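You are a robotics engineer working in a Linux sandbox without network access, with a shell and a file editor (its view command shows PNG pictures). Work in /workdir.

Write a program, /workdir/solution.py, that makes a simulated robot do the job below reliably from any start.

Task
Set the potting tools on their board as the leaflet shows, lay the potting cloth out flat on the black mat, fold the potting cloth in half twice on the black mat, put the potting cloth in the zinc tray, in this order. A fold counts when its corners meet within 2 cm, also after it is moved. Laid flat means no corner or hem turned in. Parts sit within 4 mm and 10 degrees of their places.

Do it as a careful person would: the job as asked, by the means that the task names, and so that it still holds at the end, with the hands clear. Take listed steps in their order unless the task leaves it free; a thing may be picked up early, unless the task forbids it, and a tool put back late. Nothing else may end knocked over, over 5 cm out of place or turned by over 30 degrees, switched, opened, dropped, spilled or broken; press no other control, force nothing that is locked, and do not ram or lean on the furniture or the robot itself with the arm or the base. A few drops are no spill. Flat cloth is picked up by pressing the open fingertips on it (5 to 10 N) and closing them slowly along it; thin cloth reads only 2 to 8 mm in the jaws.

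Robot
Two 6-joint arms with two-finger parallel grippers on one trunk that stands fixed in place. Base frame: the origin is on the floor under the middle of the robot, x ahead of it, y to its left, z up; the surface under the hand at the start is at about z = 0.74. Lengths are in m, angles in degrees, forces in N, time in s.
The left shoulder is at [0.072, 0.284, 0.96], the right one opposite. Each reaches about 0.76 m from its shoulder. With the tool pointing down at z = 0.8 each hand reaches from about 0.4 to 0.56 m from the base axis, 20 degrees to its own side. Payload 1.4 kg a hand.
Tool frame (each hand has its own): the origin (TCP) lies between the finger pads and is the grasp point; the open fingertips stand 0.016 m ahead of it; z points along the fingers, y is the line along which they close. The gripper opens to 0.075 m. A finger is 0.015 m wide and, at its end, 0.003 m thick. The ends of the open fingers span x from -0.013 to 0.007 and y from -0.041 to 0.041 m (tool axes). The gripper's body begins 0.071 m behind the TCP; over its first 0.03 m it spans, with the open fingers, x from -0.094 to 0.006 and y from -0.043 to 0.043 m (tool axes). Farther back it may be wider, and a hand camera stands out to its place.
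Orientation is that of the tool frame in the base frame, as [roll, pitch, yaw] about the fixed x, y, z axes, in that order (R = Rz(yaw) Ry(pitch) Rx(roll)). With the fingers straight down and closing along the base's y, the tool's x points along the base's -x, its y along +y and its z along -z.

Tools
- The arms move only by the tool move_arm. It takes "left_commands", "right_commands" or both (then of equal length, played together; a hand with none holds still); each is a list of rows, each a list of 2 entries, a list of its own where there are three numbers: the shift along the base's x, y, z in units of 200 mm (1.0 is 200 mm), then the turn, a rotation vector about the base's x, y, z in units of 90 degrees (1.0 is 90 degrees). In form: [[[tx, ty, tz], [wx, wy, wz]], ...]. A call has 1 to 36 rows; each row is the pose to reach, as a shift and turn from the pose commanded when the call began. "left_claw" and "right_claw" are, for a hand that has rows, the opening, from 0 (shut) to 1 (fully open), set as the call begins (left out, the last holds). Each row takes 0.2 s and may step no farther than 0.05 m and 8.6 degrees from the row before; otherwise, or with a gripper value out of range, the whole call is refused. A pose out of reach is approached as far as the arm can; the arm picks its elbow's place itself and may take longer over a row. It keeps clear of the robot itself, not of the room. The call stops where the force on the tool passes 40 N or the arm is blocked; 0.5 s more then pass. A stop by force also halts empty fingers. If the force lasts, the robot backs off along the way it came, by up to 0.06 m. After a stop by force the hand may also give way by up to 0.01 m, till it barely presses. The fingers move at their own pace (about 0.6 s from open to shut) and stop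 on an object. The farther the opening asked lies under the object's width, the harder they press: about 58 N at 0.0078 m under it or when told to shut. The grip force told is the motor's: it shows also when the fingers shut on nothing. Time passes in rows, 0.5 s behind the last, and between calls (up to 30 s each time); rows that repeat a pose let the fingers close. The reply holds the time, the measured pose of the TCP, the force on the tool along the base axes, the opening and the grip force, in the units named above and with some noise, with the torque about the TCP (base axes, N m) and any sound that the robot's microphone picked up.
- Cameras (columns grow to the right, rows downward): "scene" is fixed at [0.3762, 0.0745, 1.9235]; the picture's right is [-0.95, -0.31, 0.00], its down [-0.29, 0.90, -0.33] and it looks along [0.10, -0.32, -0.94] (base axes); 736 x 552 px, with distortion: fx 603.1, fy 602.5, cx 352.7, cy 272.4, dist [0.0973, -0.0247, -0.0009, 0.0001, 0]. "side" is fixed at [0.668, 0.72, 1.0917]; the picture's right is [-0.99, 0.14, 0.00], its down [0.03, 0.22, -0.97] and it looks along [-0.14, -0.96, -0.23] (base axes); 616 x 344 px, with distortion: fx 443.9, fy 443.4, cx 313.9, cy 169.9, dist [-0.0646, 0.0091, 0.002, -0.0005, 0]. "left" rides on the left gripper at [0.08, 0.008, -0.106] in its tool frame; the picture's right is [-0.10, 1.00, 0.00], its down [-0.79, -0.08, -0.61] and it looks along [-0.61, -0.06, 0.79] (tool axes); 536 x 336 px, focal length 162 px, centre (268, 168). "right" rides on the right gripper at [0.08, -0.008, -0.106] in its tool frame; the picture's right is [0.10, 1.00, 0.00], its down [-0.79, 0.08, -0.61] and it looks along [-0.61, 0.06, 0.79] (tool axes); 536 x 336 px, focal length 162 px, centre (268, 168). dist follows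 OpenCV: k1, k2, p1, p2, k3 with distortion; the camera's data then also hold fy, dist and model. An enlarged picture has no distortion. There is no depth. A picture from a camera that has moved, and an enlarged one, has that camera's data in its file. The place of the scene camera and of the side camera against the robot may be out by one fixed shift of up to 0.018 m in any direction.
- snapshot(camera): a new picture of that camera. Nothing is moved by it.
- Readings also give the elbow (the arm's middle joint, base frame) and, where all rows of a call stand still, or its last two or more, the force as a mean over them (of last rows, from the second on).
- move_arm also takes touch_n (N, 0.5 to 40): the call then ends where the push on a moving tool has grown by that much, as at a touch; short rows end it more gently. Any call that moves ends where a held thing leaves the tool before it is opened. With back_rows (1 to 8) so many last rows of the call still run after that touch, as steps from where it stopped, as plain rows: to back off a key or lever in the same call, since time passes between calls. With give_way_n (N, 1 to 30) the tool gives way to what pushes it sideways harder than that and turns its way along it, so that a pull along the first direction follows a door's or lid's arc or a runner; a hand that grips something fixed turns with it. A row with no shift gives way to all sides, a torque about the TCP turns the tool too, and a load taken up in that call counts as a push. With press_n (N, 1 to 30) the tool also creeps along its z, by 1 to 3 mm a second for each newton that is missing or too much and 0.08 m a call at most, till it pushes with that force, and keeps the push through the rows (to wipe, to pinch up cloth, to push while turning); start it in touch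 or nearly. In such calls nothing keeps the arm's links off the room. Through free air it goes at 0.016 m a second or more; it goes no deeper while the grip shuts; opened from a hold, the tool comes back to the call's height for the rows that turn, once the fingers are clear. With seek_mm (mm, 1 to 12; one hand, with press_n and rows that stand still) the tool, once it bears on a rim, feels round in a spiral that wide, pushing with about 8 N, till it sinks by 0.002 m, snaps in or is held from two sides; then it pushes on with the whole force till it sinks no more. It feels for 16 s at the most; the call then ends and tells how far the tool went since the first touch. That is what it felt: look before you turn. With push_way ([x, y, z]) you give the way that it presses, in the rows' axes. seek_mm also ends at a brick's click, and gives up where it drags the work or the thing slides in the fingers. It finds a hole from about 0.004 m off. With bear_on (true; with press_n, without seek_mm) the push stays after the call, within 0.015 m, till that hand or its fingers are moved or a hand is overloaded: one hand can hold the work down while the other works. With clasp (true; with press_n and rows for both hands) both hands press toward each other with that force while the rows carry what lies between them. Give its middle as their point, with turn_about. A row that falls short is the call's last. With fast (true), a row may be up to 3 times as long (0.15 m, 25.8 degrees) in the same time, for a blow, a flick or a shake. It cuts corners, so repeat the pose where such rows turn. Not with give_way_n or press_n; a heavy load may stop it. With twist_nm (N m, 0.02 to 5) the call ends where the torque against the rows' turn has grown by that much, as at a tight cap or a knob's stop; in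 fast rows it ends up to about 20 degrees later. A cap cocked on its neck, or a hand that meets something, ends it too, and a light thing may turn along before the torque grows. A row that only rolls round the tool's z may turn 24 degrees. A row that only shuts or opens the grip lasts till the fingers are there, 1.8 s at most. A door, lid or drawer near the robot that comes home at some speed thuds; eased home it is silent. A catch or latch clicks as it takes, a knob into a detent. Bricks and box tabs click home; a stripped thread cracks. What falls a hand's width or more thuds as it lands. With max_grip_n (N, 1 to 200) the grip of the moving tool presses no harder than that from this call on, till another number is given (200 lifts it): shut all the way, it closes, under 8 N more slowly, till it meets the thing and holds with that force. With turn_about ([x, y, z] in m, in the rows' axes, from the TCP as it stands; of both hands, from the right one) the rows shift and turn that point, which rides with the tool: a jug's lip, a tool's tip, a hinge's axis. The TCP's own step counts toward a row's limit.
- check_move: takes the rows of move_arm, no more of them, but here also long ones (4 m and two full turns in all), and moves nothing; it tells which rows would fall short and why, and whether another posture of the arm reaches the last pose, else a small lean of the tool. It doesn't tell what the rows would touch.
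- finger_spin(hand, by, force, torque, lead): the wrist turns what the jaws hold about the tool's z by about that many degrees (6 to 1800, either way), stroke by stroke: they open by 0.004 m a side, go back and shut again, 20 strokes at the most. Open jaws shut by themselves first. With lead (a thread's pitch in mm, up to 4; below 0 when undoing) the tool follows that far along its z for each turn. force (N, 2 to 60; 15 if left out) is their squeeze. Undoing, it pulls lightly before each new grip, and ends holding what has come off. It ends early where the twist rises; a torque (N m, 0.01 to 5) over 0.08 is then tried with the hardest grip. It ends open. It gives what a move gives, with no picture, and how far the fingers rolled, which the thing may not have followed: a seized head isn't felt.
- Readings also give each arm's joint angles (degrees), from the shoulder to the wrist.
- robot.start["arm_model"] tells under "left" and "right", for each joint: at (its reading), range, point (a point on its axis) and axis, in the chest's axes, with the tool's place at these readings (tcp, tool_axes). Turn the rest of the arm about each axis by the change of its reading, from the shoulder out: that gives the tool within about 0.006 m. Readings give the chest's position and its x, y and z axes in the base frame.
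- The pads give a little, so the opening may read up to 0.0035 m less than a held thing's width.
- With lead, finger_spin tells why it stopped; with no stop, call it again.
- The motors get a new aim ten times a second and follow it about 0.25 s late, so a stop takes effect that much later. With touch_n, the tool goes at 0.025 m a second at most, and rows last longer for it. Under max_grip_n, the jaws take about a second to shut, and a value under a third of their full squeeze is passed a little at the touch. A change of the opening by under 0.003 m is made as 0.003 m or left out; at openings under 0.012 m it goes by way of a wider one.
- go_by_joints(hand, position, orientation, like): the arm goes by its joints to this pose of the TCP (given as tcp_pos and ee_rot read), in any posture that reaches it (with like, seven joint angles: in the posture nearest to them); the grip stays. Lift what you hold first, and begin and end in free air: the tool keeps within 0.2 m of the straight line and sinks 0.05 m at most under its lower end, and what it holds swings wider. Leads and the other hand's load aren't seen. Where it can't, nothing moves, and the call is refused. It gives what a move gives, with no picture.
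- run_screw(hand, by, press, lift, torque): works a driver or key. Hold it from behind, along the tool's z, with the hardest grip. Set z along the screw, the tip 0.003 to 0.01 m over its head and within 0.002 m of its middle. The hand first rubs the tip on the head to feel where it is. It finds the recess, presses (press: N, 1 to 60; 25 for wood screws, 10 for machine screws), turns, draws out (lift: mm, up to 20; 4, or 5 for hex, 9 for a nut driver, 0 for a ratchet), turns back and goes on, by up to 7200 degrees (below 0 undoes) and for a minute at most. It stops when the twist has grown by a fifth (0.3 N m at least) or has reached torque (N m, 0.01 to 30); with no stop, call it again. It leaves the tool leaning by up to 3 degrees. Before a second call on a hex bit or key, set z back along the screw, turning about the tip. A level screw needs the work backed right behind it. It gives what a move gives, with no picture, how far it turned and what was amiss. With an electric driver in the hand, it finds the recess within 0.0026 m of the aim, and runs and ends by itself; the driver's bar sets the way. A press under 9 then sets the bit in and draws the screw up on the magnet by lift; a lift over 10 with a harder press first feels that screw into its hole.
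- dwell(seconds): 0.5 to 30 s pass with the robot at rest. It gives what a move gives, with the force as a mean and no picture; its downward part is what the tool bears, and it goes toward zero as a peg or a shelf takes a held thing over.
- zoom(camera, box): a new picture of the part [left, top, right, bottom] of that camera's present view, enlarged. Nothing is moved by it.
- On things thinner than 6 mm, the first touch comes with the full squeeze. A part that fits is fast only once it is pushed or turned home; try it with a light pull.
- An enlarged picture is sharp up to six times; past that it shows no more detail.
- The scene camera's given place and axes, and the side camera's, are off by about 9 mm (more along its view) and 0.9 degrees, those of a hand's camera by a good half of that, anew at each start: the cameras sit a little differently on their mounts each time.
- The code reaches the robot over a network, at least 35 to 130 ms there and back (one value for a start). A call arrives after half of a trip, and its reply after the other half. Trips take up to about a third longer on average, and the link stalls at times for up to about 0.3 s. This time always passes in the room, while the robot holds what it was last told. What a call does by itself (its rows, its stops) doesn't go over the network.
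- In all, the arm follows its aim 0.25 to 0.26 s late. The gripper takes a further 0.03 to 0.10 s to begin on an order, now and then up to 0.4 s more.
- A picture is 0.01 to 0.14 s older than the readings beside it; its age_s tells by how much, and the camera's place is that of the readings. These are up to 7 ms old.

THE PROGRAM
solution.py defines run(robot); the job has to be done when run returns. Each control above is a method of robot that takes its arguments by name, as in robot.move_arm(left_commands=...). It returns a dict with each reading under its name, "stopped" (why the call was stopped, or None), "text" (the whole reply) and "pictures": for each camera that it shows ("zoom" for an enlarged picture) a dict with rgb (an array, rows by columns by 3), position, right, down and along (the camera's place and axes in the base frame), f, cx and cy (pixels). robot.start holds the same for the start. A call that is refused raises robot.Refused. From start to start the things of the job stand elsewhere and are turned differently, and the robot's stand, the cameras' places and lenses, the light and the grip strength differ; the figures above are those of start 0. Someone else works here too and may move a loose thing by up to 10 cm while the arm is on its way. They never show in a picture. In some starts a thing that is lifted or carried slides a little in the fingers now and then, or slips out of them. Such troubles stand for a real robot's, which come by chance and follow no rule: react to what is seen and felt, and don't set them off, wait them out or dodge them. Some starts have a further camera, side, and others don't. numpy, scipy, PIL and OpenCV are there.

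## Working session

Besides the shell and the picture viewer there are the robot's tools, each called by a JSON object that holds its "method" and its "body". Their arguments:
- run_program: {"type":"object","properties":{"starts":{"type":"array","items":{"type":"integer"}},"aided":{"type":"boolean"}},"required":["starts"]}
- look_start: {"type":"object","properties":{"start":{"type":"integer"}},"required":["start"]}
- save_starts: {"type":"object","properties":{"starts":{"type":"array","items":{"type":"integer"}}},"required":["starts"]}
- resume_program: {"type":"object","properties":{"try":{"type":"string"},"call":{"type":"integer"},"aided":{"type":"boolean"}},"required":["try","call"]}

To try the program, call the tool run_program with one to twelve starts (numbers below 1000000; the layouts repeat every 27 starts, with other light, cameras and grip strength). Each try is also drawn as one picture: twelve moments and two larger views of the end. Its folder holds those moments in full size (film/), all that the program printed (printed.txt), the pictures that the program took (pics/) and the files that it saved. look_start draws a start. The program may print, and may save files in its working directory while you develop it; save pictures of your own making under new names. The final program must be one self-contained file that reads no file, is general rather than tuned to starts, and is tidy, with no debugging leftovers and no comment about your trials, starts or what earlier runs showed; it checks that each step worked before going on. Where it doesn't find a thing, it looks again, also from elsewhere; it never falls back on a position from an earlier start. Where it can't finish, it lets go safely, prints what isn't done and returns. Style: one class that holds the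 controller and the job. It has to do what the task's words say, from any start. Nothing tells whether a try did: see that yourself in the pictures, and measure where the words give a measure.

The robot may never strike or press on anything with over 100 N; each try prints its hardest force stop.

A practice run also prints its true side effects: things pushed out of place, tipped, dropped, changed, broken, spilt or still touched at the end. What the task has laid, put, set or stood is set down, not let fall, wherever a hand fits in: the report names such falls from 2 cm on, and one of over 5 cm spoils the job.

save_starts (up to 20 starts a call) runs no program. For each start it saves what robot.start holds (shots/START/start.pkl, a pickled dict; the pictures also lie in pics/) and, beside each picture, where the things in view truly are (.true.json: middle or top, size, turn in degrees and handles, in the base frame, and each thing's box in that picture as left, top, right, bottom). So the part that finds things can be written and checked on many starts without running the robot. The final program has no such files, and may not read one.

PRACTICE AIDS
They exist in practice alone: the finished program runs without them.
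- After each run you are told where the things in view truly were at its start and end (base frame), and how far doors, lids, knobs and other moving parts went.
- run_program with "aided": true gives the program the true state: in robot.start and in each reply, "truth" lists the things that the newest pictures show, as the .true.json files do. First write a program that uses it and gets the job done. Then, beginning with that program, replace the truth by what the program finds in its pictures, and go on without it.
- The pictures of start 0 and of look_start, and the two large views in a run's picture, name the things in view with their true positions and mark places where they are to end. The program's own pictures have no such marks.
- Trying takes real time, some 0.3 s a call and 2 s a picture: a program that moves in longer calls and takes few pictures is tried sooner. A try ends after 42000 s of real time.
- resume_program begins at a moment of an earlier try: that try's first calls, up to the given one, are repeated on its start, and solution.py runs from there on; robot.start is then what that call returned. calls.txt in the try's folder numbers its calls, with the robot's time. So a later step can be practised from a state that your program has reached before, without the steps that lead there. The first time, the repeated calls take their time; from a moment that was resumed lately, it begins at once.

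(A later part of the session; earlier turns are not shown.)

View /workdir/tmp/m2.png

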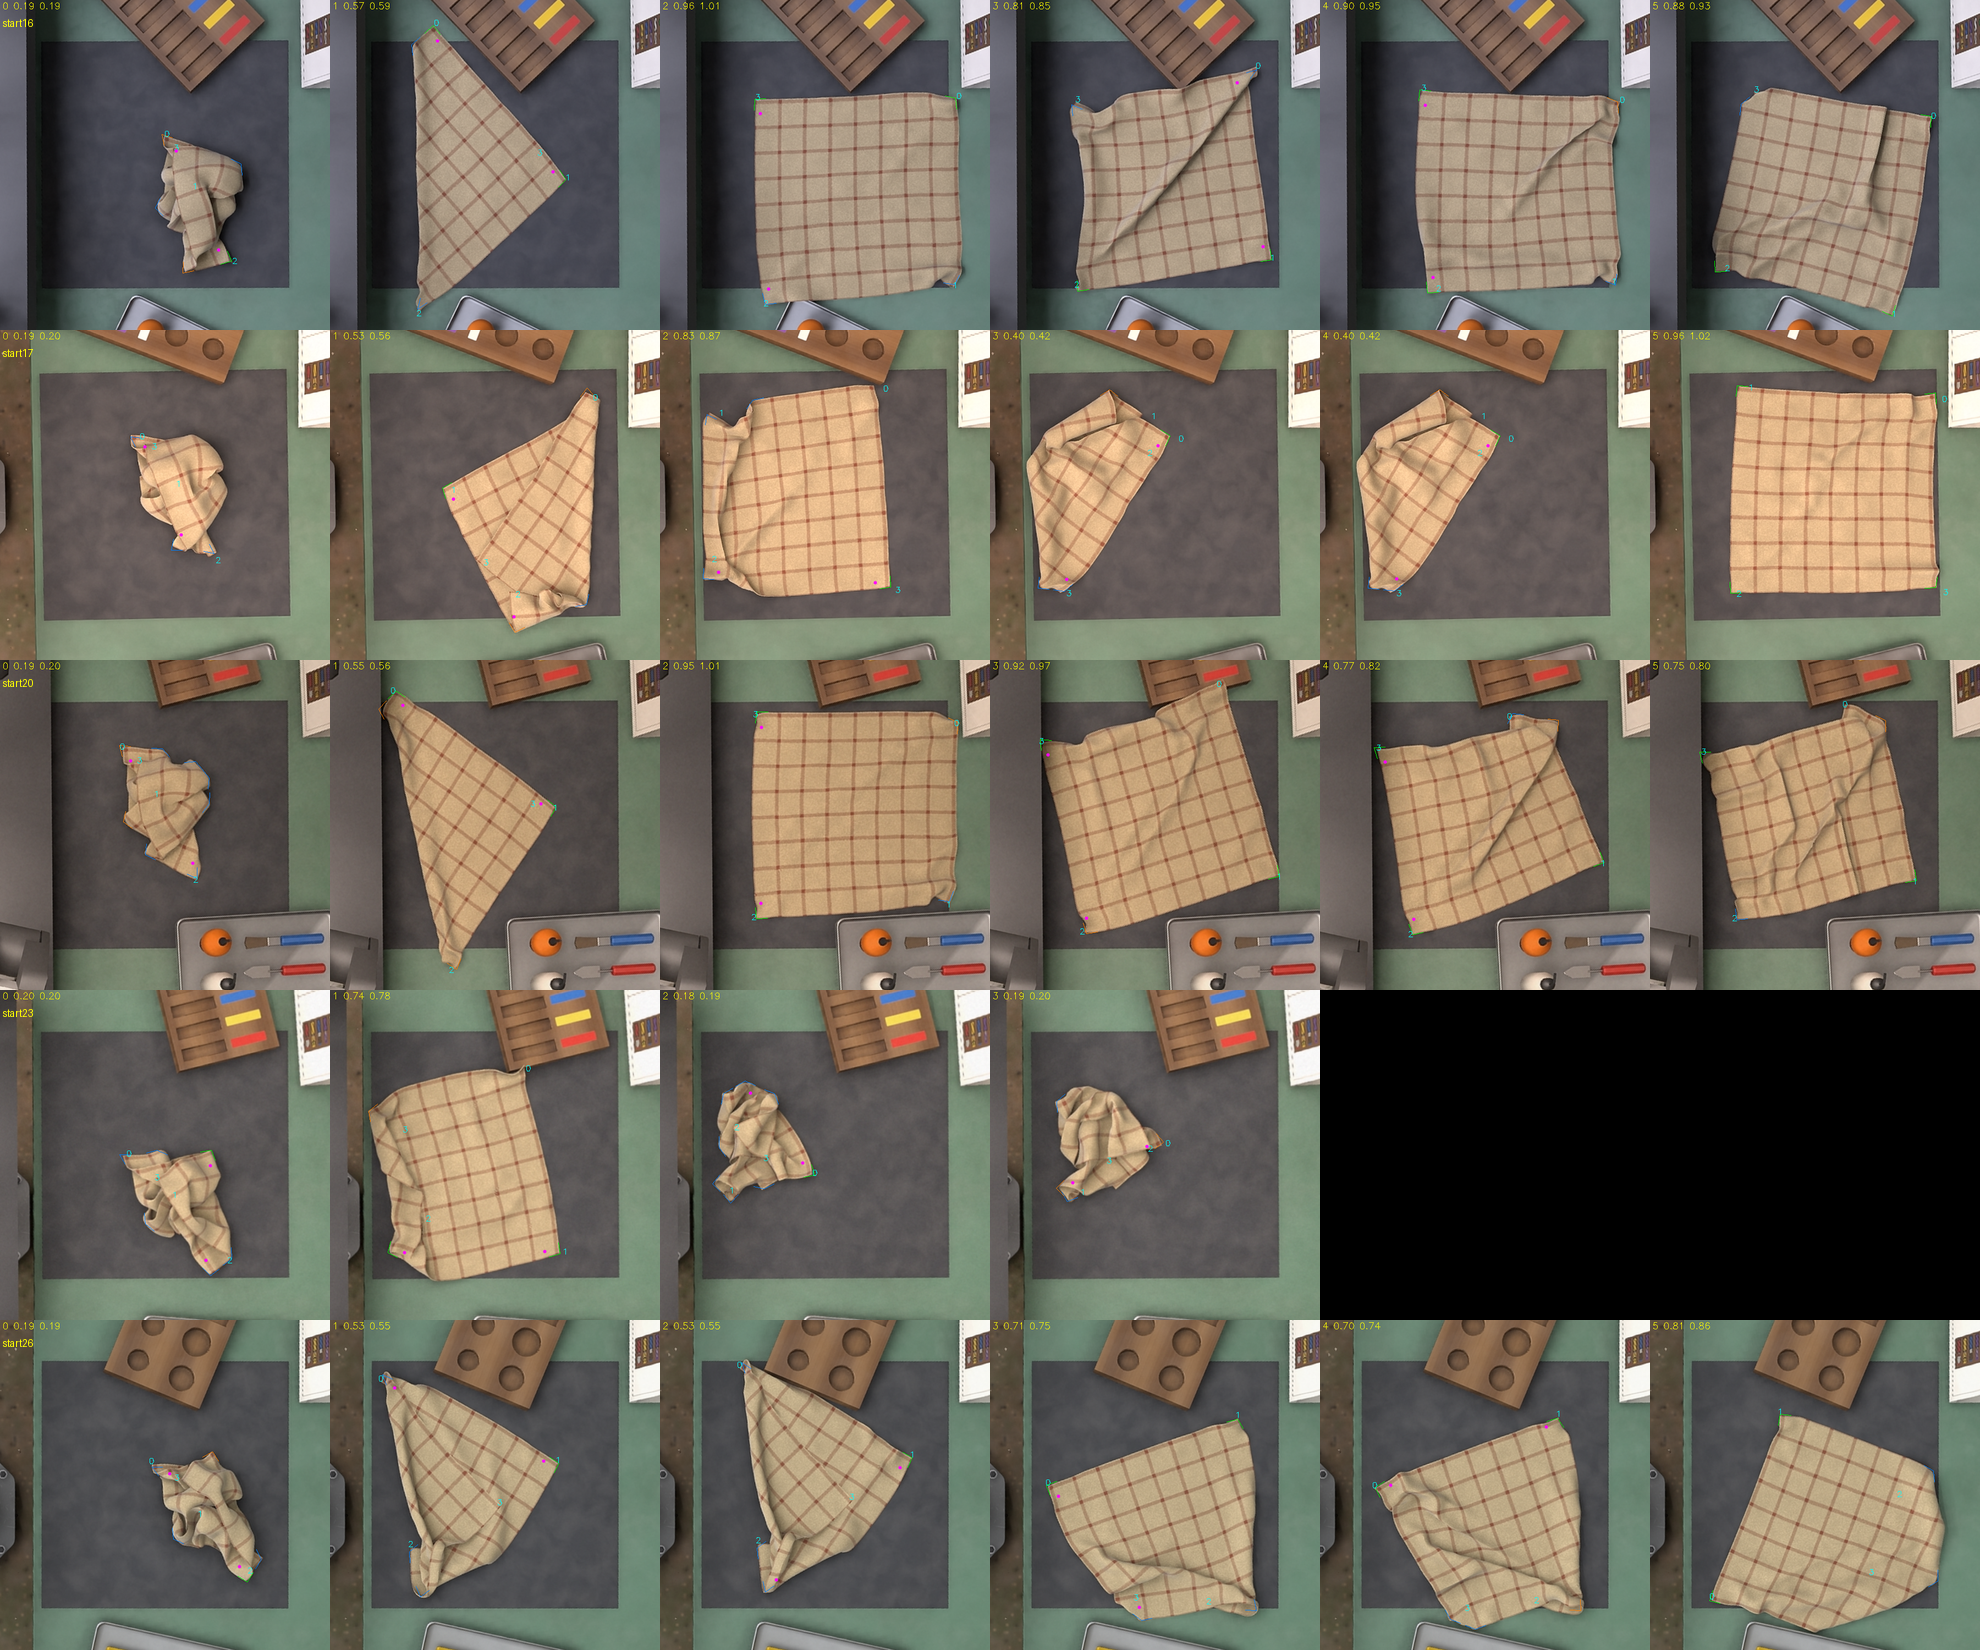

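```bash
cd /workdir && sed -n '48,56p' runs/022_start1/calls.txt | cut -c1-260; grep -h "stop\]" runs/022_*/dev.txt | cut -c1-100; cat > exp/d3.py <<'EOF'
def gbj(j,h,q):
    T=tool_pose(h,q);t=j.reading['clock']
    try: j.reading=j.robot.go_by_joints(hand=h,position=T[:3,3].tolist(),orientation=Rotation.from_matrix(T[:3,:3]).as_euler('xyz',degrees=True).tolist())
    except j.robot.Refused as e: log('refused',e);return
    j.aim[h]=q;log('gbj dt %.1f'%(j.reading['clock']-t),np.degrees(j.motor_angles(h)-q),j.reading['text'][:160].replace('\n','|'))
def run(robot):
    j=restore(robot);j.dev_things={};j.trail=[];h='right'
    for p in ([.62,-.07],[.3,-.1]):
        T,c=j.pinch_pose(h,np.array(p),1.57,.04)
        j.travel(h,shifted(T,.07*UP),.04);j.follow({h:[shifted(T,.012*UP)]});j.follow({h:[shifted(T,.002*UP)]},.008,free=False,still=0)
        lead=give(h,j.motor_angles(h));log('lead',lead*1e3)
        j.work_jaws([h],.04,3,press_n=7,push_way=unit(lead).tolist());log(j.reading['text'][:500].replace('\n','|'),list(j.reading))
        a=j.robot.check_move(right_commands=[[[0,0,0],[0,0,0]],[[2,0,0],[0,0,0]]]);log(a['text'][:400])
        gbj(j,h,j.angles_for(h,shifted(T,.025*UP))[0]);log((j.tip(h)-apply(T,FINGERTIP))*1e3)
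        j.reading=j.robot.dwell(seconds=.5);log((j.tip(h)-apply(T,FINGERTIP))*1e3,np.degrees(j.motor_angles(h)-j.aim[h]))
        j.sense[h]*=0
        j.follow({h:[shifted(T,.08*UP)]},free=False);log('up80',(j.tip(h)-apply(T,FINGERTIP))*1e3)
        gbj(j,h,j.aim[h]);log((j.tip(h)-apply(T,FINGERTIP))*1e3)
        j.follow({h:[shifted(T,-.02*UP)]},.01,free=False,touch_n=5);log(j.reading['stopped'],(j.tip(h)-apply(T,FINGERTIP))*1e3)
        gbj(j,h,j.angles_for(h,shifted(T,.004*UP))[0]);log((j.tip(h)-apply(T,FINGERTIP))*1e3)
        j.follow({h:[shifted(T,.08*UP)]},free=False);log('up80',(j.tip(h)-apply(T,FINGERTIP))*1e3)
EOF
./mk.sh clib d3; grep CHECK runs/022_start1/dev.txt
```

```text
48 91.1 s move_arm
49 92.1 s move_arm
50 94.8 s move_arm
51 96.3 s move_arm
52 97.8 s move_arm
53 99.1 s move_arm
54 99.3 s zoom
55 106.5 s move_arm
56 107.7 s move_arm
   [stop] 141 stopped in row 3 (left hand): the held thing left the tool; the comman
   [stop] 66 stopped in row 4 (right hand): the held thing left the tool; the comma
   [stop] 156 stopped in row 4 (right hand): the held thing left the tool; the comma
   [stop] 101 stopped in row 4 (right hand): the held thing left the tool; the comma
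   [stop] 146 stopped in row 3 (right hand): the held thing left the tool; the comma
   [stop] 222 stopped in row 3 (right hand): the held thing left the tool; the comma
   [stop] 52 stopped in row 4 (right hand): the held thing left the tool; the comma
   [stop] 83 stopped in row 3 (left hand): the force on the tool passed its limit a
   [stop] 128 stopped in row 4 (right hand): the held thing left the tool; the comma
   [stop] 209 stopped in row 5 (left hand): the force on the tool passed its limit a
   [stop] 52 stopped in row 3 (left hand): the held thing left the tool; the comman
   [stop] 81 stopped in row 6 (right hand): the force on the tool passed its limit 
   [stop] 230 stopped in row 4 (right hand): the held thing left the tool; the comma
   [stop] 257 stopped in row 6 (right hand): the force on the tool passed its limit 
   [stop] 62 stopped in row 4 (right hand): the held thing left the tool; the comma
   [stop] 252 stopped in row 8 (left hand): the force on the tool passed its limit a
   [stop] 64 stopped in row 4 (right hand): the held thing left the tool; the comma
   [stop] 112 stopped in row 3 (left hand): the held thing left the tool; the comman
   [stop] 171 stopped in row 4 (left hand): the held thing left the tool; the comman
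   [stop] 218 stopped in row 3 (left hand): the held thing left the tool; the comman
   [stop] 266 stopped in row 4 (right hand): the force on the tool passed its limit 
   [stop] 287 stopped in row 4 (left hand): the held thing left the tool; the comman
CHECKPOINT  call 41 clock 79.4
CHECKPOINT  call 89 clock 163.4
CHECKPOINT  call 147 clock 252.2
CHECKPOINT  call 178 clock 315.7
CHECKPOINT  call 210 clock 373.6
CHECKPOINT  call 242 clock 437.6
```

```bash
cd /workdir && ls && wc -l src/*.py exp/*.py && cat exp/d3.py && cat exp/devhead.py
```

```text
dev.py
exp
fm.py
fm2.py
kin0.py
mk.sh
mock.py
pics
runs
shots
solution.py
src
start0
t1.py
t10.py
t11.py
t12.py
t13.py
t14.py
t15.py
t2.py
t3.py
t4.py
t5.py
t6.py
t7.py
t8.py
t9.py
tmp
tools_m.py
tr.py
  200 src/a_geom.py
  244 src/b_vision.py
   86 src/c_body.py
   75 src/d_space.py
  119 src/e_cloth_vision.py
  277 src/g_arms.py
  149 src/h_plan.py
  285 src/p_cloth.py
   35 exp/base.py
    8 exp/c0.py
    9 exp/c1.py
   16 exp/c2.py
   14 exp/c3.py
   26 exp/c4.py
   19 exp/c5.py
   11 exp/c6.py
   17 exp/c7.py
   26 exp/cal2.py
   16 exp/calib.py
   42 exp/clib.py
   21 exp/d1.py
   16 exp/d2.py
   21 exp/d3.py
   51 exp/devhead.py
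   15 exp/fric.py
   33 exp/geo.py
   22 exp/k1.py
 1853 total
def gbj(j,h,q):
    T=tool_pose(h,q);t=j.reading['clock']
    try: j.reading=j.robot.go_by_joints(hand=h,position=T[:3,3].tolist(),orientation=Rotation.from_matrix(T[:3,:3]).as_euler('xyz',degrees=True).tolist())
    except j.robot.Refused as e: log('refused',e);return
    j.aim[h]=q;log('gbj dt %.1f'%(j.reading['clock']-t),np.degrees(j.motor_angles(h)-q),j.reading['text'][:160].replace('\n','|'))
def run(robot):
    j=restore(robot);j.dev_things={};j.trail=[];h='right'
    for p in ([.62,-.07],[.3,-.1]):
        T,c=j.pinch_pose(h,np.array(p),1.57,.04)
        j.travel(h,shifted(T,.07*UP),.04);j.follow({h:[shifted(T,.012*UP)]});j.follow({h:[shifted(T,.002*UP)]},.008,free=False,still=0)
        lead=give(h,j.motor_angles(h));log('lead',lead*1e3)
        j.work_jaws([h],.04,3,press_n=7,push_way=unit(lead).tolist());log(j.reading['text'][:500].replace('\n','|'),list(j.reading))
        a=j.robot.check_move(right_commands=[[[0,0,0],[0,0,0]],[[2,0,0],[0,0,0]]]);log(a['text'][:400])
        gbj(j,h,j.angles_for(h,shifted(T,.025*UP))[0]);log((j.tip(h)-apply(T,FINGERTIP))*1e3)
        j.reading=j.robot.dwell(seconds=.5);log((j.tip(h)-apply(T,FINGERTIP))*1e3,np.degrees(j.motor_angles(h)-j.aim[h]))
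        j.sense[h]*=0
        j.follow({h:[shifted(T,.08*UP)]},free=False);log('up80',(j.tip(h)-apply(T,FINGERTIP))*1e3)
        gbj(j,h,j.aim[h]);log((j.tip(h)-apply(T,FINGERTIP))*1e3)
        j.follow({h:[shifted(T,-.02*UP)]},.01,free=False,touch_n=5);log(j.reading['stopped'],(j.tip(h)-apply(T,FINGERTIP))*1e3)
        gbj(j,h,j.angles_for(h,shifted(T,.004*UP))[0]);log((j.tip(h)-apply(T,FINGERTIP))*1e3)
        j.follow({h:[shifted(T,.08*UP)]},free=False);log('up80',(j.tip(h)-apply(T,FINGERTIP))*1e3)


import pickle, time, glob, os
from PIL import Image
np.set_printoptions(precision=3, suppress=True, linewidth=200)
LOG = open('dev.txt', 'w')
def log(*a):
    print(*a, file=LOG); LOG.flush()
def slim(cam):
    return {k: v for k, v in vars(cam).items() if k not in ('image', 'tones', 'maps')}
def things(r):
    return {t['name']: t for t in r['truth']}
class Counted:
    def __init__(s, robot):
        s._r = robot; s.start = robot.start; s.Refused = robot.Refused; s.n = 0; s.real = {}; s.truth = {t['name']: t for t in robot.start.get('truth', [])}
    def __getattr__(s, k):
        f = getattr(s._r, k)
        def g(**a):
            s.n += 1
            t0 = time.time(); r = f(**a); key = k + ('P' if 'press_n' in a else ''); s.real[key] = s.real.get(key, 0) + time.time() - t0
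            if r.get('truth'): s.truth.update({t['name']: t for t in r['truth']})
            if r.get('stopped'): log('   [stop]', s.n, r['stopped'][:70])
            return r
        return g
def ck_key(r): return 'ck_%.1f_%.3f_%.3f' % (r['clock'], r['left_tcp_pos'][0], r['right_tcp_pos'][1])
def checkpoint(j, name=''):
    j.reading = j.robot.dwell(seconds=0.5)
    d = {k: v for k, v in vars(j).items() if k not in ('robot', 'reading', 'sightings')}
    d['_n'] = j.robot.n; d['_pos'] = (j.reading['clock'], j.reading['left_tcp_pos'], j.reading['right_tcp_pos'])
    pickle.dump(d, open('ck_%d.pkl' % j.robot.n, 'wb')); log('CHECKPOINT', name, 'call', j.robot.n, 'clock', j.reading['clock'])
def restore(robot):
    r = robot.start; best = None
    for f in sorted(glob.glob('/workdir/runs/*/ck_*.pkl'))[::-1][:400]:
        d = pickle.load(open(f, 'rb')); c, l, rr = d['_pos']
        e = abs(c - r['clock']) * .01 + norm(np.subtract(l, r['left_tcp_pos'])) + norm(np.subtract(rr, r['right_tcp_pos']))
        if best is None or e < best[0]: best = (e, d, f)
        if e < 3e-4: break
    log('restored', best[2], best[0])
    j = PottingJob.__new__(PottingJob); vars(j).update(best[1]); j.robot = Counted(robot); j.robot.n = j._n; j.reading = r
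    if not hasattr(j,'scene'): j.scene=camera_of(j.robot.snapshot(camera='scene')['pictures']['scene'])
    return j
def ortho_view(cam, T, half, res):
    xs = np.arange(-half, half, res) + res / 2
    X, Y = np.meshgrid(xs, xs[::-1]); return sample(cam.rgb, project(cam, apply(T, np.stack([X, Y, 0 * X], -1))))
def box_round(cam, P, margin=8):
    u = project(cam, P); lo = u.min(0) - margin; hi = u.max(0) + margin; h, w = cam.rgb.shape[:2]
    return [max(0, lo[0]), max(0, lo[1]), min(w, hi[0]), min(h, hi[1])]
FRAMES = []
def frame(im, label=''):
    im = np.ascontiguousarray(im); cv2.putText(im, str(label), (4, 16), 0, .55, (255, 255, 0), 1)
    Image.fromarray(im).save('f_%03d.png' % len(FRAMES)); FRAMES.append(label)
```

```bash
cd /workdir && cat src/g_arms.py
```

```text
class PottingJob:
    """Drives the two arms through the whole job."""

    def __init__(self, robot):
        self.robot = robot
        self.reading = robot.start
        self.errors = {h: np.zeros(len(ERROR_SPREAD)) for h in HANDS}
        self.band = {h: FRICTION_BAND.copy() for h in HANDS}
        self.aim = {h: self.motor_angles(h) for h in HANDS}
        self.sense = {h: np.zeros(6) for h in HANDS}
        self.aim_lost = dict.fromkeys(HANDS, False)
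        self.lags = {h: [] for h in HANDS}
        self.calibrated = False
        self.gains = {name: colour_gain(p["rgb"]) for name, p in robot.start["pictures"].items()}
        self.scene, self.scene_pose = camera_of(robot.start["pictures"]["scene"]), None
        self.mat = self.board = self.tray = None
        self.backdrop = self.mat_tone = None
        self.dev_things = {}

    # ------------------------------------------------------------ moving

    def motor_angles(self, hand):
        return solve_arm(hand, read_pose(self.reading, hand))[0]

    def where(self, hand):
        return true_pose(hand, self.errors[hand], self.motor_angles(hand), self.sense[hand])

    def gap(self, hand):
        return self.reading[hand + "_finger_gap"]

    def angles_for(self, hand, T):
        """Motor angles that put the tool at these true poses, backlash aside, and their slack."""
        q, slack = solve_arm(hand, pose(p=-self.errors[hand][16:19]) @ T)
        q = q - joint_errors(self.errors[hand], q, 0.0)
        return q, np.minimum(slack + 0.07 * (slack > 0), np.minimum(q - JOINT_LOW, JOINT_HIGH - q).min(-1))

    def aims_along(self, hand, path):
        """Motor aims that lead each joint along a path through its friction band and backlash."""
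        anchor, sense = self.motor_angles(hand), self.sense[hand].copy()
        play = self.errors[hand][6:12]
        lag = self.aim[hand] - anchor
        anchor = anchor + play * sense
        aims, senses = [], []
        for q in path:
            moving = np.abs(q - anchor) > 0.0015
            way = np.sign(q - anchor)
            band = self.band[hand] * friction_load(q)
            stuck = np.clip(lag * way, band, 1.6 * band) if len(path) == 1 else band
            lag, sense, anchor = np.where(moving, way * stuck, lag), np.where(moving, way, sense), np.where(moving, q, anchor)
            aims.append(np.clip(anchor - play * sense + lag, JOINT_LOW, JOINT_HIGH))
            senses.append(sense)
        return aims, senses

    def play(self, paths, claws=None, still=1, free=False, **options):
        """Runs joint paths of one or both hands together; returns why it was stopped, or None."""
        count = max(len(p) for p in paths.values())
        plans = {h: self.aims_along(h, p) for h, p in paths.items()}
        stretch = 3 if options.get("fast") else 1
        rows, last = [], {h: self.aim[h] for h in paths}
        for i in range(count):
            goal = {h: plans[h][0][min(i, len(paths[h]) - 1)] for h in paths}
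            steps = [inverse(tool_pose(h, last[h])) @ tool_pose(h, goal[h]) for h in paths]
            parts = math.ceil(max(max(norm(S[:3, 3]) / 0.047, norm(turn_of(S)) / 0.142) for S in steps) / stretch + 1e-9)
            rows += [{h: last[h] + (goal[h] - last[h]) * (k + 1) / parts for h in paths} for k in range(parts)]
            last = goal
        rows += [last] * still
        start = {h: self.motor_angles(h) for h in paths}
        for first in range(0, len(rows), 36):
            call = dict(options)
            for h in paths:
                A = tool_pose(h, self.aim[h])
                goals = [tool_pose(h, row[h]) for row in rows[first:first + 36]]
                call[h + "_commands"] = [[((T[:3, 3] - A[:3, 3]) / 0.2).tolist(),
                                          (turn_of(T[:3, :3] @ A[:3, :3].T) / (math.pi / 2)).tolist()] for T in goals]
                if claws and h in claws:
                    call[h + "_claw"] = float(np.clip(claws[h] / FULL_GAP, 0, 1))
            self.reading = self.robot.move_arm(**call)
            for h in paths:
                self.aim[h] = rows[first:first + 36][-1][h]
            if self.reading["stopped"]:
                break
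        for h in paths:
            self.update_aim(h, start[h], plans[h][1][-1], free, self.reading["stopped"] or "press_n" in options)
        return self.reading["stopped"]

    def update_aim(self, hand, before, sense, free, lost):
        """Keeps track of where the motors are aimed, which a stop or a pressing move leaves unknown."""
        q = self.motor_angles(hand)
        moved = np.abs(q - before) > 0.003
        self.sense[hand] = np.where(moved, np.sign(q - before) if lost else sense, self.sense[hand])
        if lost:
            self.aim[hand], self.aim_lost[hand] = q, True
        elif free:
            far = (q - before) * sense > 0.02
            if not self.calibrated and not self.aim_lost[hand]:
                self.lags[hand].append((self.aim[hand] - q, far * sense * friction_load(q)))
                return
            expected = q + sense * self.band[hand] * friction_load(q)
            self.aim[hand] = self.aim[hand] + far * (expected - self.aim[hand]) * (1.0 if self.aim_lost[hand] else 0.5)
            self.aim_lost[hand] = self.aim_lost[hand] and not far[1:4].all()

    def line(self, hand, goal, step=0.04, start=None):
        """Joint path of a straight move, one entry for each 0.2 s."""
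        start = self.where(hand) if start is None else start
        count = math.ceil(max(norm(goal[:3, 3] - start[:3, 3]) / step, norm(turn_of(inverse(start) @ goal)) / 0.13, 1e-9))
        return list(self.angles_for(hand, np.array([blend(start, goal, (i + 1) / count) for i in range(count)]))[0])

    def swing(self, hand, goal, start=None):
        """Joint path with all joints turning evenly to these motor angles."""
        start = self.motor_angles(hand) if start is None else start
        poses = [tool_pose(hand, start + (goal - start) * s) for s in np.linspace(0, 1, 9)]
        steps = [inverse(A) @ B for A, B in zip(poses, poses[1:])]
        count = math.ceil(8 * max(max(norm(S[:3, 3]) / 0.045, norm(turn_of(S)) / 0.136) for S in steps) + 1e-9)
        return [start + (goal - start) * (i + 1) / count for i in range(count)]

    def settle(self, hand, goal, within=0.0012, tries=4):
        """Nudges the tool until it rests at a pose; returns the distance left."""
        for _ in range(tries):
            now = self.where(hand)
            if norm(goal[:3, 3] - now[:3, 3]) < within and norm(turn_of(inverse(now) @ goal)) < 0.012:
                break
            if self.play({hand: [self.angles_for(hand, goal)[0]]}):
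                break
        return norm(goal[:3, 3] - self.where(hand)[:3, 3])

    def set_jaws(self, hand, gap, rows=3, **options):
        return self.play({hand: [self.motor_angles(hand) + self.errors[hand][6:12] * self.sense[hand]]}, {hand: gap}, rows - 1, **options)

    # ------------------------------------------------------------ looking

    def picture(self, name, box=None):
        """A developed picture with the camera at its best known pose and the robot blanked out."""
        if box is None:
            cam = camera_of(self.robot.snapshot(camera=name)["pictures"][name])
            if self.gains.get(name) is None:
                self.gains[name] = colour_gain(cam.rgb)
        else:
            cam = camera_of(self.robot.zoom(camera=name, box=[int(round(b)) for b in box])["pictures"]["zoom"])
        if name in HANDS:
            cam.angles, cam.sense = solve_arm(name, cam.T @ inverse(MOUNT[name]))[0], self.sense[name].copy()
            cam.T = true_pose(name, self.errors[name], cam.angles, cam.sense) @ true_mount(name, self.errors[name])
        elif self.scene_pose is not None:
            cam.T = self.scene_pose
        gain = self.gains[name]
        return cover(develop(cam, np.ones(3) if gain is None else gain), self.robot_mask(cam, name))

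    def robot_mask(self, cam, name):
        mask = np.zeros(cam.rgb.shape[:2], np.uint8)
        paint_hull(mask, cam, box_corners(*PLATFORM))
        for hand in HANDS:
            T = cam.T @ inverse(true_mount(hand, self.errors[hand])) if hand == name else self.where(hand)
            for block in hand_blocks(self.gap(hand)):
                paint_hull(mask, cam, apply(T, block))
            if hand != name:
                joints = np.vstack([SHOULDER[hand] - 0.08 * UP, arm_joints(hand, self.motor_angles(hand))])
                for a, b in zip(joints, joints[1:]):
                    paint_hull(mask, cam, np.vstack([box_corners(a, 0.035), box_corners(b, 0.035)]))
        return cv2.dilate(mask, np.ones((5, 5), np.uint8))

    def survey(self):
        """Finds mat, board and tray in the scene camera and fits that camera's pose to them."""
        cam = self.picture("scene")
        mat, board = find_mat(cam)[0], find_board(cam)[0]

        def views(v):
            c, b = moved_camera(cam, nudged(cam.T, v)), slid(board, v[9:])
            return [(c, slid(mat, v[6:9]), MAT_EDGES, None), (c, b, lambda: board_edges(c, b), None)]

        fit = fit_outlines(views, [0.015] * 3 + [0.012] * 3 + [0.02, 0.02, 0.05] * 2, (8, 5, 3, 2))
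        self.scene_pose, self.mat, self.board = nudged(cam.T, fit.v), slid(mat, fit.v[6:9]), slid(board, fit.v[9:])
        self.tray = find_tray(moved_camera(cam, self.scene_pose))[0]
        return fit

    def sight_landmarks(self, cam, spread, reaches):
        """Fits a hand camera's pose to the mat and the board."""
        def views(v):
            c = moved_camera(cam, nudged(cam.T, v))
            return [(c, self.mat, MAT_EDGES, None), (c, self.board, lambda: board_edges(c, self.board), None)]

        return fit_outlines(views, np.repeat(spread, 3), reaches)

    def calibration_poses(self, hand, count):
        """Well spread postures, high over the table, from which the hand camera sees the mat's edges."""
        rng = np.random.default_rng(0)
        rim = apply(self.mat, MAT_EDGES[0].points[::6])
        options = []
        for _ in range(1500):
            p = np.r_[self.mat[:2, 3] + rng.uniform(-0.42, 0.42, 2), rng.uniform(0.94, 1.02)]
            out = heading(p - SHOULDER[hand])
            T = pose(hand_axes(out + rng.uniform(-1.6, 1.6), rng.uniform(0, 0.7), out + rng.uniform(-1.2, 1.2)), p)
            q, slack = solve_arm(hand, T)
            if slack < 0.1 or p[0] < 0.27 or SIDE[hand] * p[1] < -0.2 or abs(out) > 1.3 or not self.clear_of_leaflet(p, 0.14):
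                continue
            v = apply(inverse(T @ MOUNT[hand]), rim)
            n = v[:, :2] / np.maximum(v[:, 2:], 1e-3)
            seen = (np.abs(n[:, 0]) < 1.6) & (np.abs(n[:, 1]) < 1.0) & ((n[:, 1] < -0.1) | (np.abs(n[:, 0]) > 0.8))
            options.append((seen.mean(), q))
        options = np.array([q for _, q in sorted(options, key=lambda o: -o[0])[:max(3 * count, len(options) // 2)]])
        chosen, scale = [options[0]], np.array([1.5, 1.5, 1.0, 1.0, 1.5, 0.6])
        while len(chosen) < count:
            chosen.append(options[np.min([np.linalg.norm((options - c) * scale, axis=1) for c in chosen], 0).argmax()])
        route = [min(chosen, key=lambda q: q[0])]
        while len(route) < count:
            route.append(min((q for q in chosen if not any(q is r for r in route)), key=lambda q: np.abs(q - route[-1]).max()))
        return route

    def clear_of_leaflet(self, p, margin):
        return True if self.board is None else (apply(inverse(self.table_frame()), p)[0] < 0.27 - margin + 0.05)

    def table_frame(self):
        """The mat's pose turned so that its x points from the robot toward the back of the table."""
        across = unit(self.board[:2, 3] - self.tray[:2, 3])
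        yaw = heading(self.mat[:, 0])
        yaw += round(wrap(heading(across) - math.pi / 2 - yaw) / (math.pi / 2)) * math.pi / 2
        return flat_pose(*self.mat[:3, 3], yaw)

    def fit_arms(self, sightings):
        """Fits both arms' errors and the place of the surveyed table to the hand cameras' poses."""
        size = len(ERROR_SPREAD)
        spread = np.r_[ERROR_SPREAD, ERROR_SPREAD, 0.025, 0.025, 0.02]
        noise = np.diag([0.004 ** 2] * 3 + [0.001 ** 2] * 3)
        whiten = [np.linalg.inv(np.linalg.cholesky(s.covariance + noise)) for s in sightings]

        def table_move(v):
            return slid(self.mat, v[-3:]) @ inverse(self.mat)

        def misses(w):
            v, out = w * spread, [w]
            move = table_move(v) @ inverse(self.mat @ inverse(self.mat))
            for s, W in zip(sightings, whiten):
                errors = v[:size] if s.hand == "left" else v[size:2 * size]
                model = true_pose(s.hand, errors, s.angles, s.sense) @ true_mount(s.hand, errors)
                seen = move @ self.mat @ s.from_mat
                miss = W @ np.r_[turn_of(model[:3, :3] @ seen[:3, :3].T), model[:3, 3] - seen[:3, 3]]
                out.append(miss / (1 + miss @ miss / 40) ** 0.35)
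            return np.concatenate(out)

        start = np.r_[self.errors["left"], self.errors["right"], 0, 0, 0] / spread
        result = optimize.least_squares(misses, start, method="lm", xtol=1e-4, ftol=1e-4)
        v = result.x * spread
        move = table_move(v)
        self.errors = {"left": v[:size], "right": v[size:2 * size]}
        self.scene_pose, self.mat, self.board, self.tray = (move @ T for T in (self.scene_pose, self.mat, self.board, self.tray))
        return np.linalg.norm(result.fun[len(spread):].reshape(-1, 6), axis=1)

    def learn_friction(self, hand):
        lag, drive = (np.array(x) for x in zip(*self.lags[hand]))
        for j in range(6):
            used = drive[:, j] != 0
            A = np.vstack([np.c_[drive[used, j], np.ones(used.sum())], [[1.0, 0], [0, 0.7]]])
            self.band[hand][j], bias = np.linalg.lstsq(A, np.r_[lag[used, j], FRICTION_BAND[j], 0], rcond=None)[0]
            self.aim[hand][j] -= bias

    def calibrate(self):
        """Each hand looks at the table from several postures; that gives its arm's errors and the scene camera's."""
        sightings = []
        for hand in HANDS:
            views = []
            for q in self.calibration_poses(hand, 9):
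                self.play({hand: self.swing(hand, q)}, still=2, free=True)
                views.append(self.picture(hand))
            self.park([hand])
            gains = [g for g in (colour_gain(cam.rgb) for cam in views) if g is not None]
            self.gains[hand] = np.median(gains, 0)
            for cam in views:
                cover(develop(cam, self.gains[hand]), cam.covered)
                fit = self.sight_landmarks(cam, (0.06, 0.02), (30, 20, 12, 7, 4, 2))
                sightings.append(NS(hand=hand, angles=cam.angles, sense=cam.sense, covariance=fit.covariance, fit=fit, cam=cam,
                                    from_mat=inverse(self.mat) @ nudged(cam.T, fit.v)))
        self.sightings = sightings
        misses = self.fit_arms(sightings)
        for hand in HANDS:
            self.learn_friction(hand)
        self.calibrated = True
        return misses
```

{"method": "resume_program", "body": {"try": "022_start1", "call": 41, "aided": true}}

```text
start 1: the program ran to its end; ended at 121 s after 24 calls; force stops 0; side effects: none; picture: runs/023_start1/film.png
truly, at the start (base frame, m): tool board middle [0.442, 0.427, 0.751], turned -147.0 degrees; red mini spade middle [0.462, -0.362, 0.753], turned -13.0 degrees; yellow mini rake middle [0.497, -0.204, 0.754], turned -13.0 degrees; blue mini brush middle [0.448, -0.414, 0.753], turned -13.0 degrees; purple mini dibber middle [0.484, -0.256, 0.753], turned -13.0 degrees; white mini fork middle [0.474, -0.309, 0.753], turned -13.0 degrees; squeeze bottle middle [0.593, -0.374, 0.807], turned -103.0 degrees; air blower middle [0.576, -0.446, 0.8], turned -103.0 degrees; sealed powder tub middle [0.609, -0.302, 0.767], turned -103.0 degrees; twine spool middle [0.625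, -0.23, 0.769], turned -103.0 degrees; potting cloth middle [0.44, 0.089, 0.764], its own corners [[0.339, 0.162, 0.743], [0.428, 0.092, 0.743], [0.546, 0.012, 0.743], [0.366, 0.131, 0.77]], 20% lying open; black mat top [0.436, 0.1, 0.742], turned -90.0 degrees; kit tray top [0.518, -0.319, 0.744], turned -103.0 degrees; zinc tray middle [0.518, -0.319, 0.748], turned -103.0 degrees
truly, at the end (base frame, m): tool board middle [0.442, 0.427, 0.751], turned -147.0 degrees; red mini spade middle [0.462, -0.362, 0.753], turned -13.0 degrees; yellow mini rake middle [0.497, -0.204, 0.754], turned -13.0 degrees; blue mini brush middle [0.448, -0.414, 0.753], turned -13.0 degrees; purple mini dibber middle [0.484, -0.256, 0.753], turned -13.0 degrees; white mini fork middle [0.474, -0.309, 0.753], turned -13.0 degrees; squeeze bottle middle [0.593, -0.374, 0.807], turned -103.0 degrees; air blower middle [0.576, -0.446, 0.8], turned -103.0 degrees; sealed powder tub middle [0.609, -0.302, 0.767], turned -103.0 degrees; twine spool middle [0.625, -0.23, 0.769], turned -103.0 degrees; potting cloth middle [0.44, 0.089, 0.764], its own corners [[0.339, 0.162, 0.743], [0.428, 0.092, 0.743], [0.546, 0.012, 0.743], [0.366, 0.131, 0.77]], 20% lying open; black mat top [0.436, 0.1, 0.742], turned -90.0 degrees; kit tray top [0.518, -0.319, 0.744], turned -103.0 degrees; zinc tray middle [0.518, -0.319, 0.748], turned -103.0 degrees
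```

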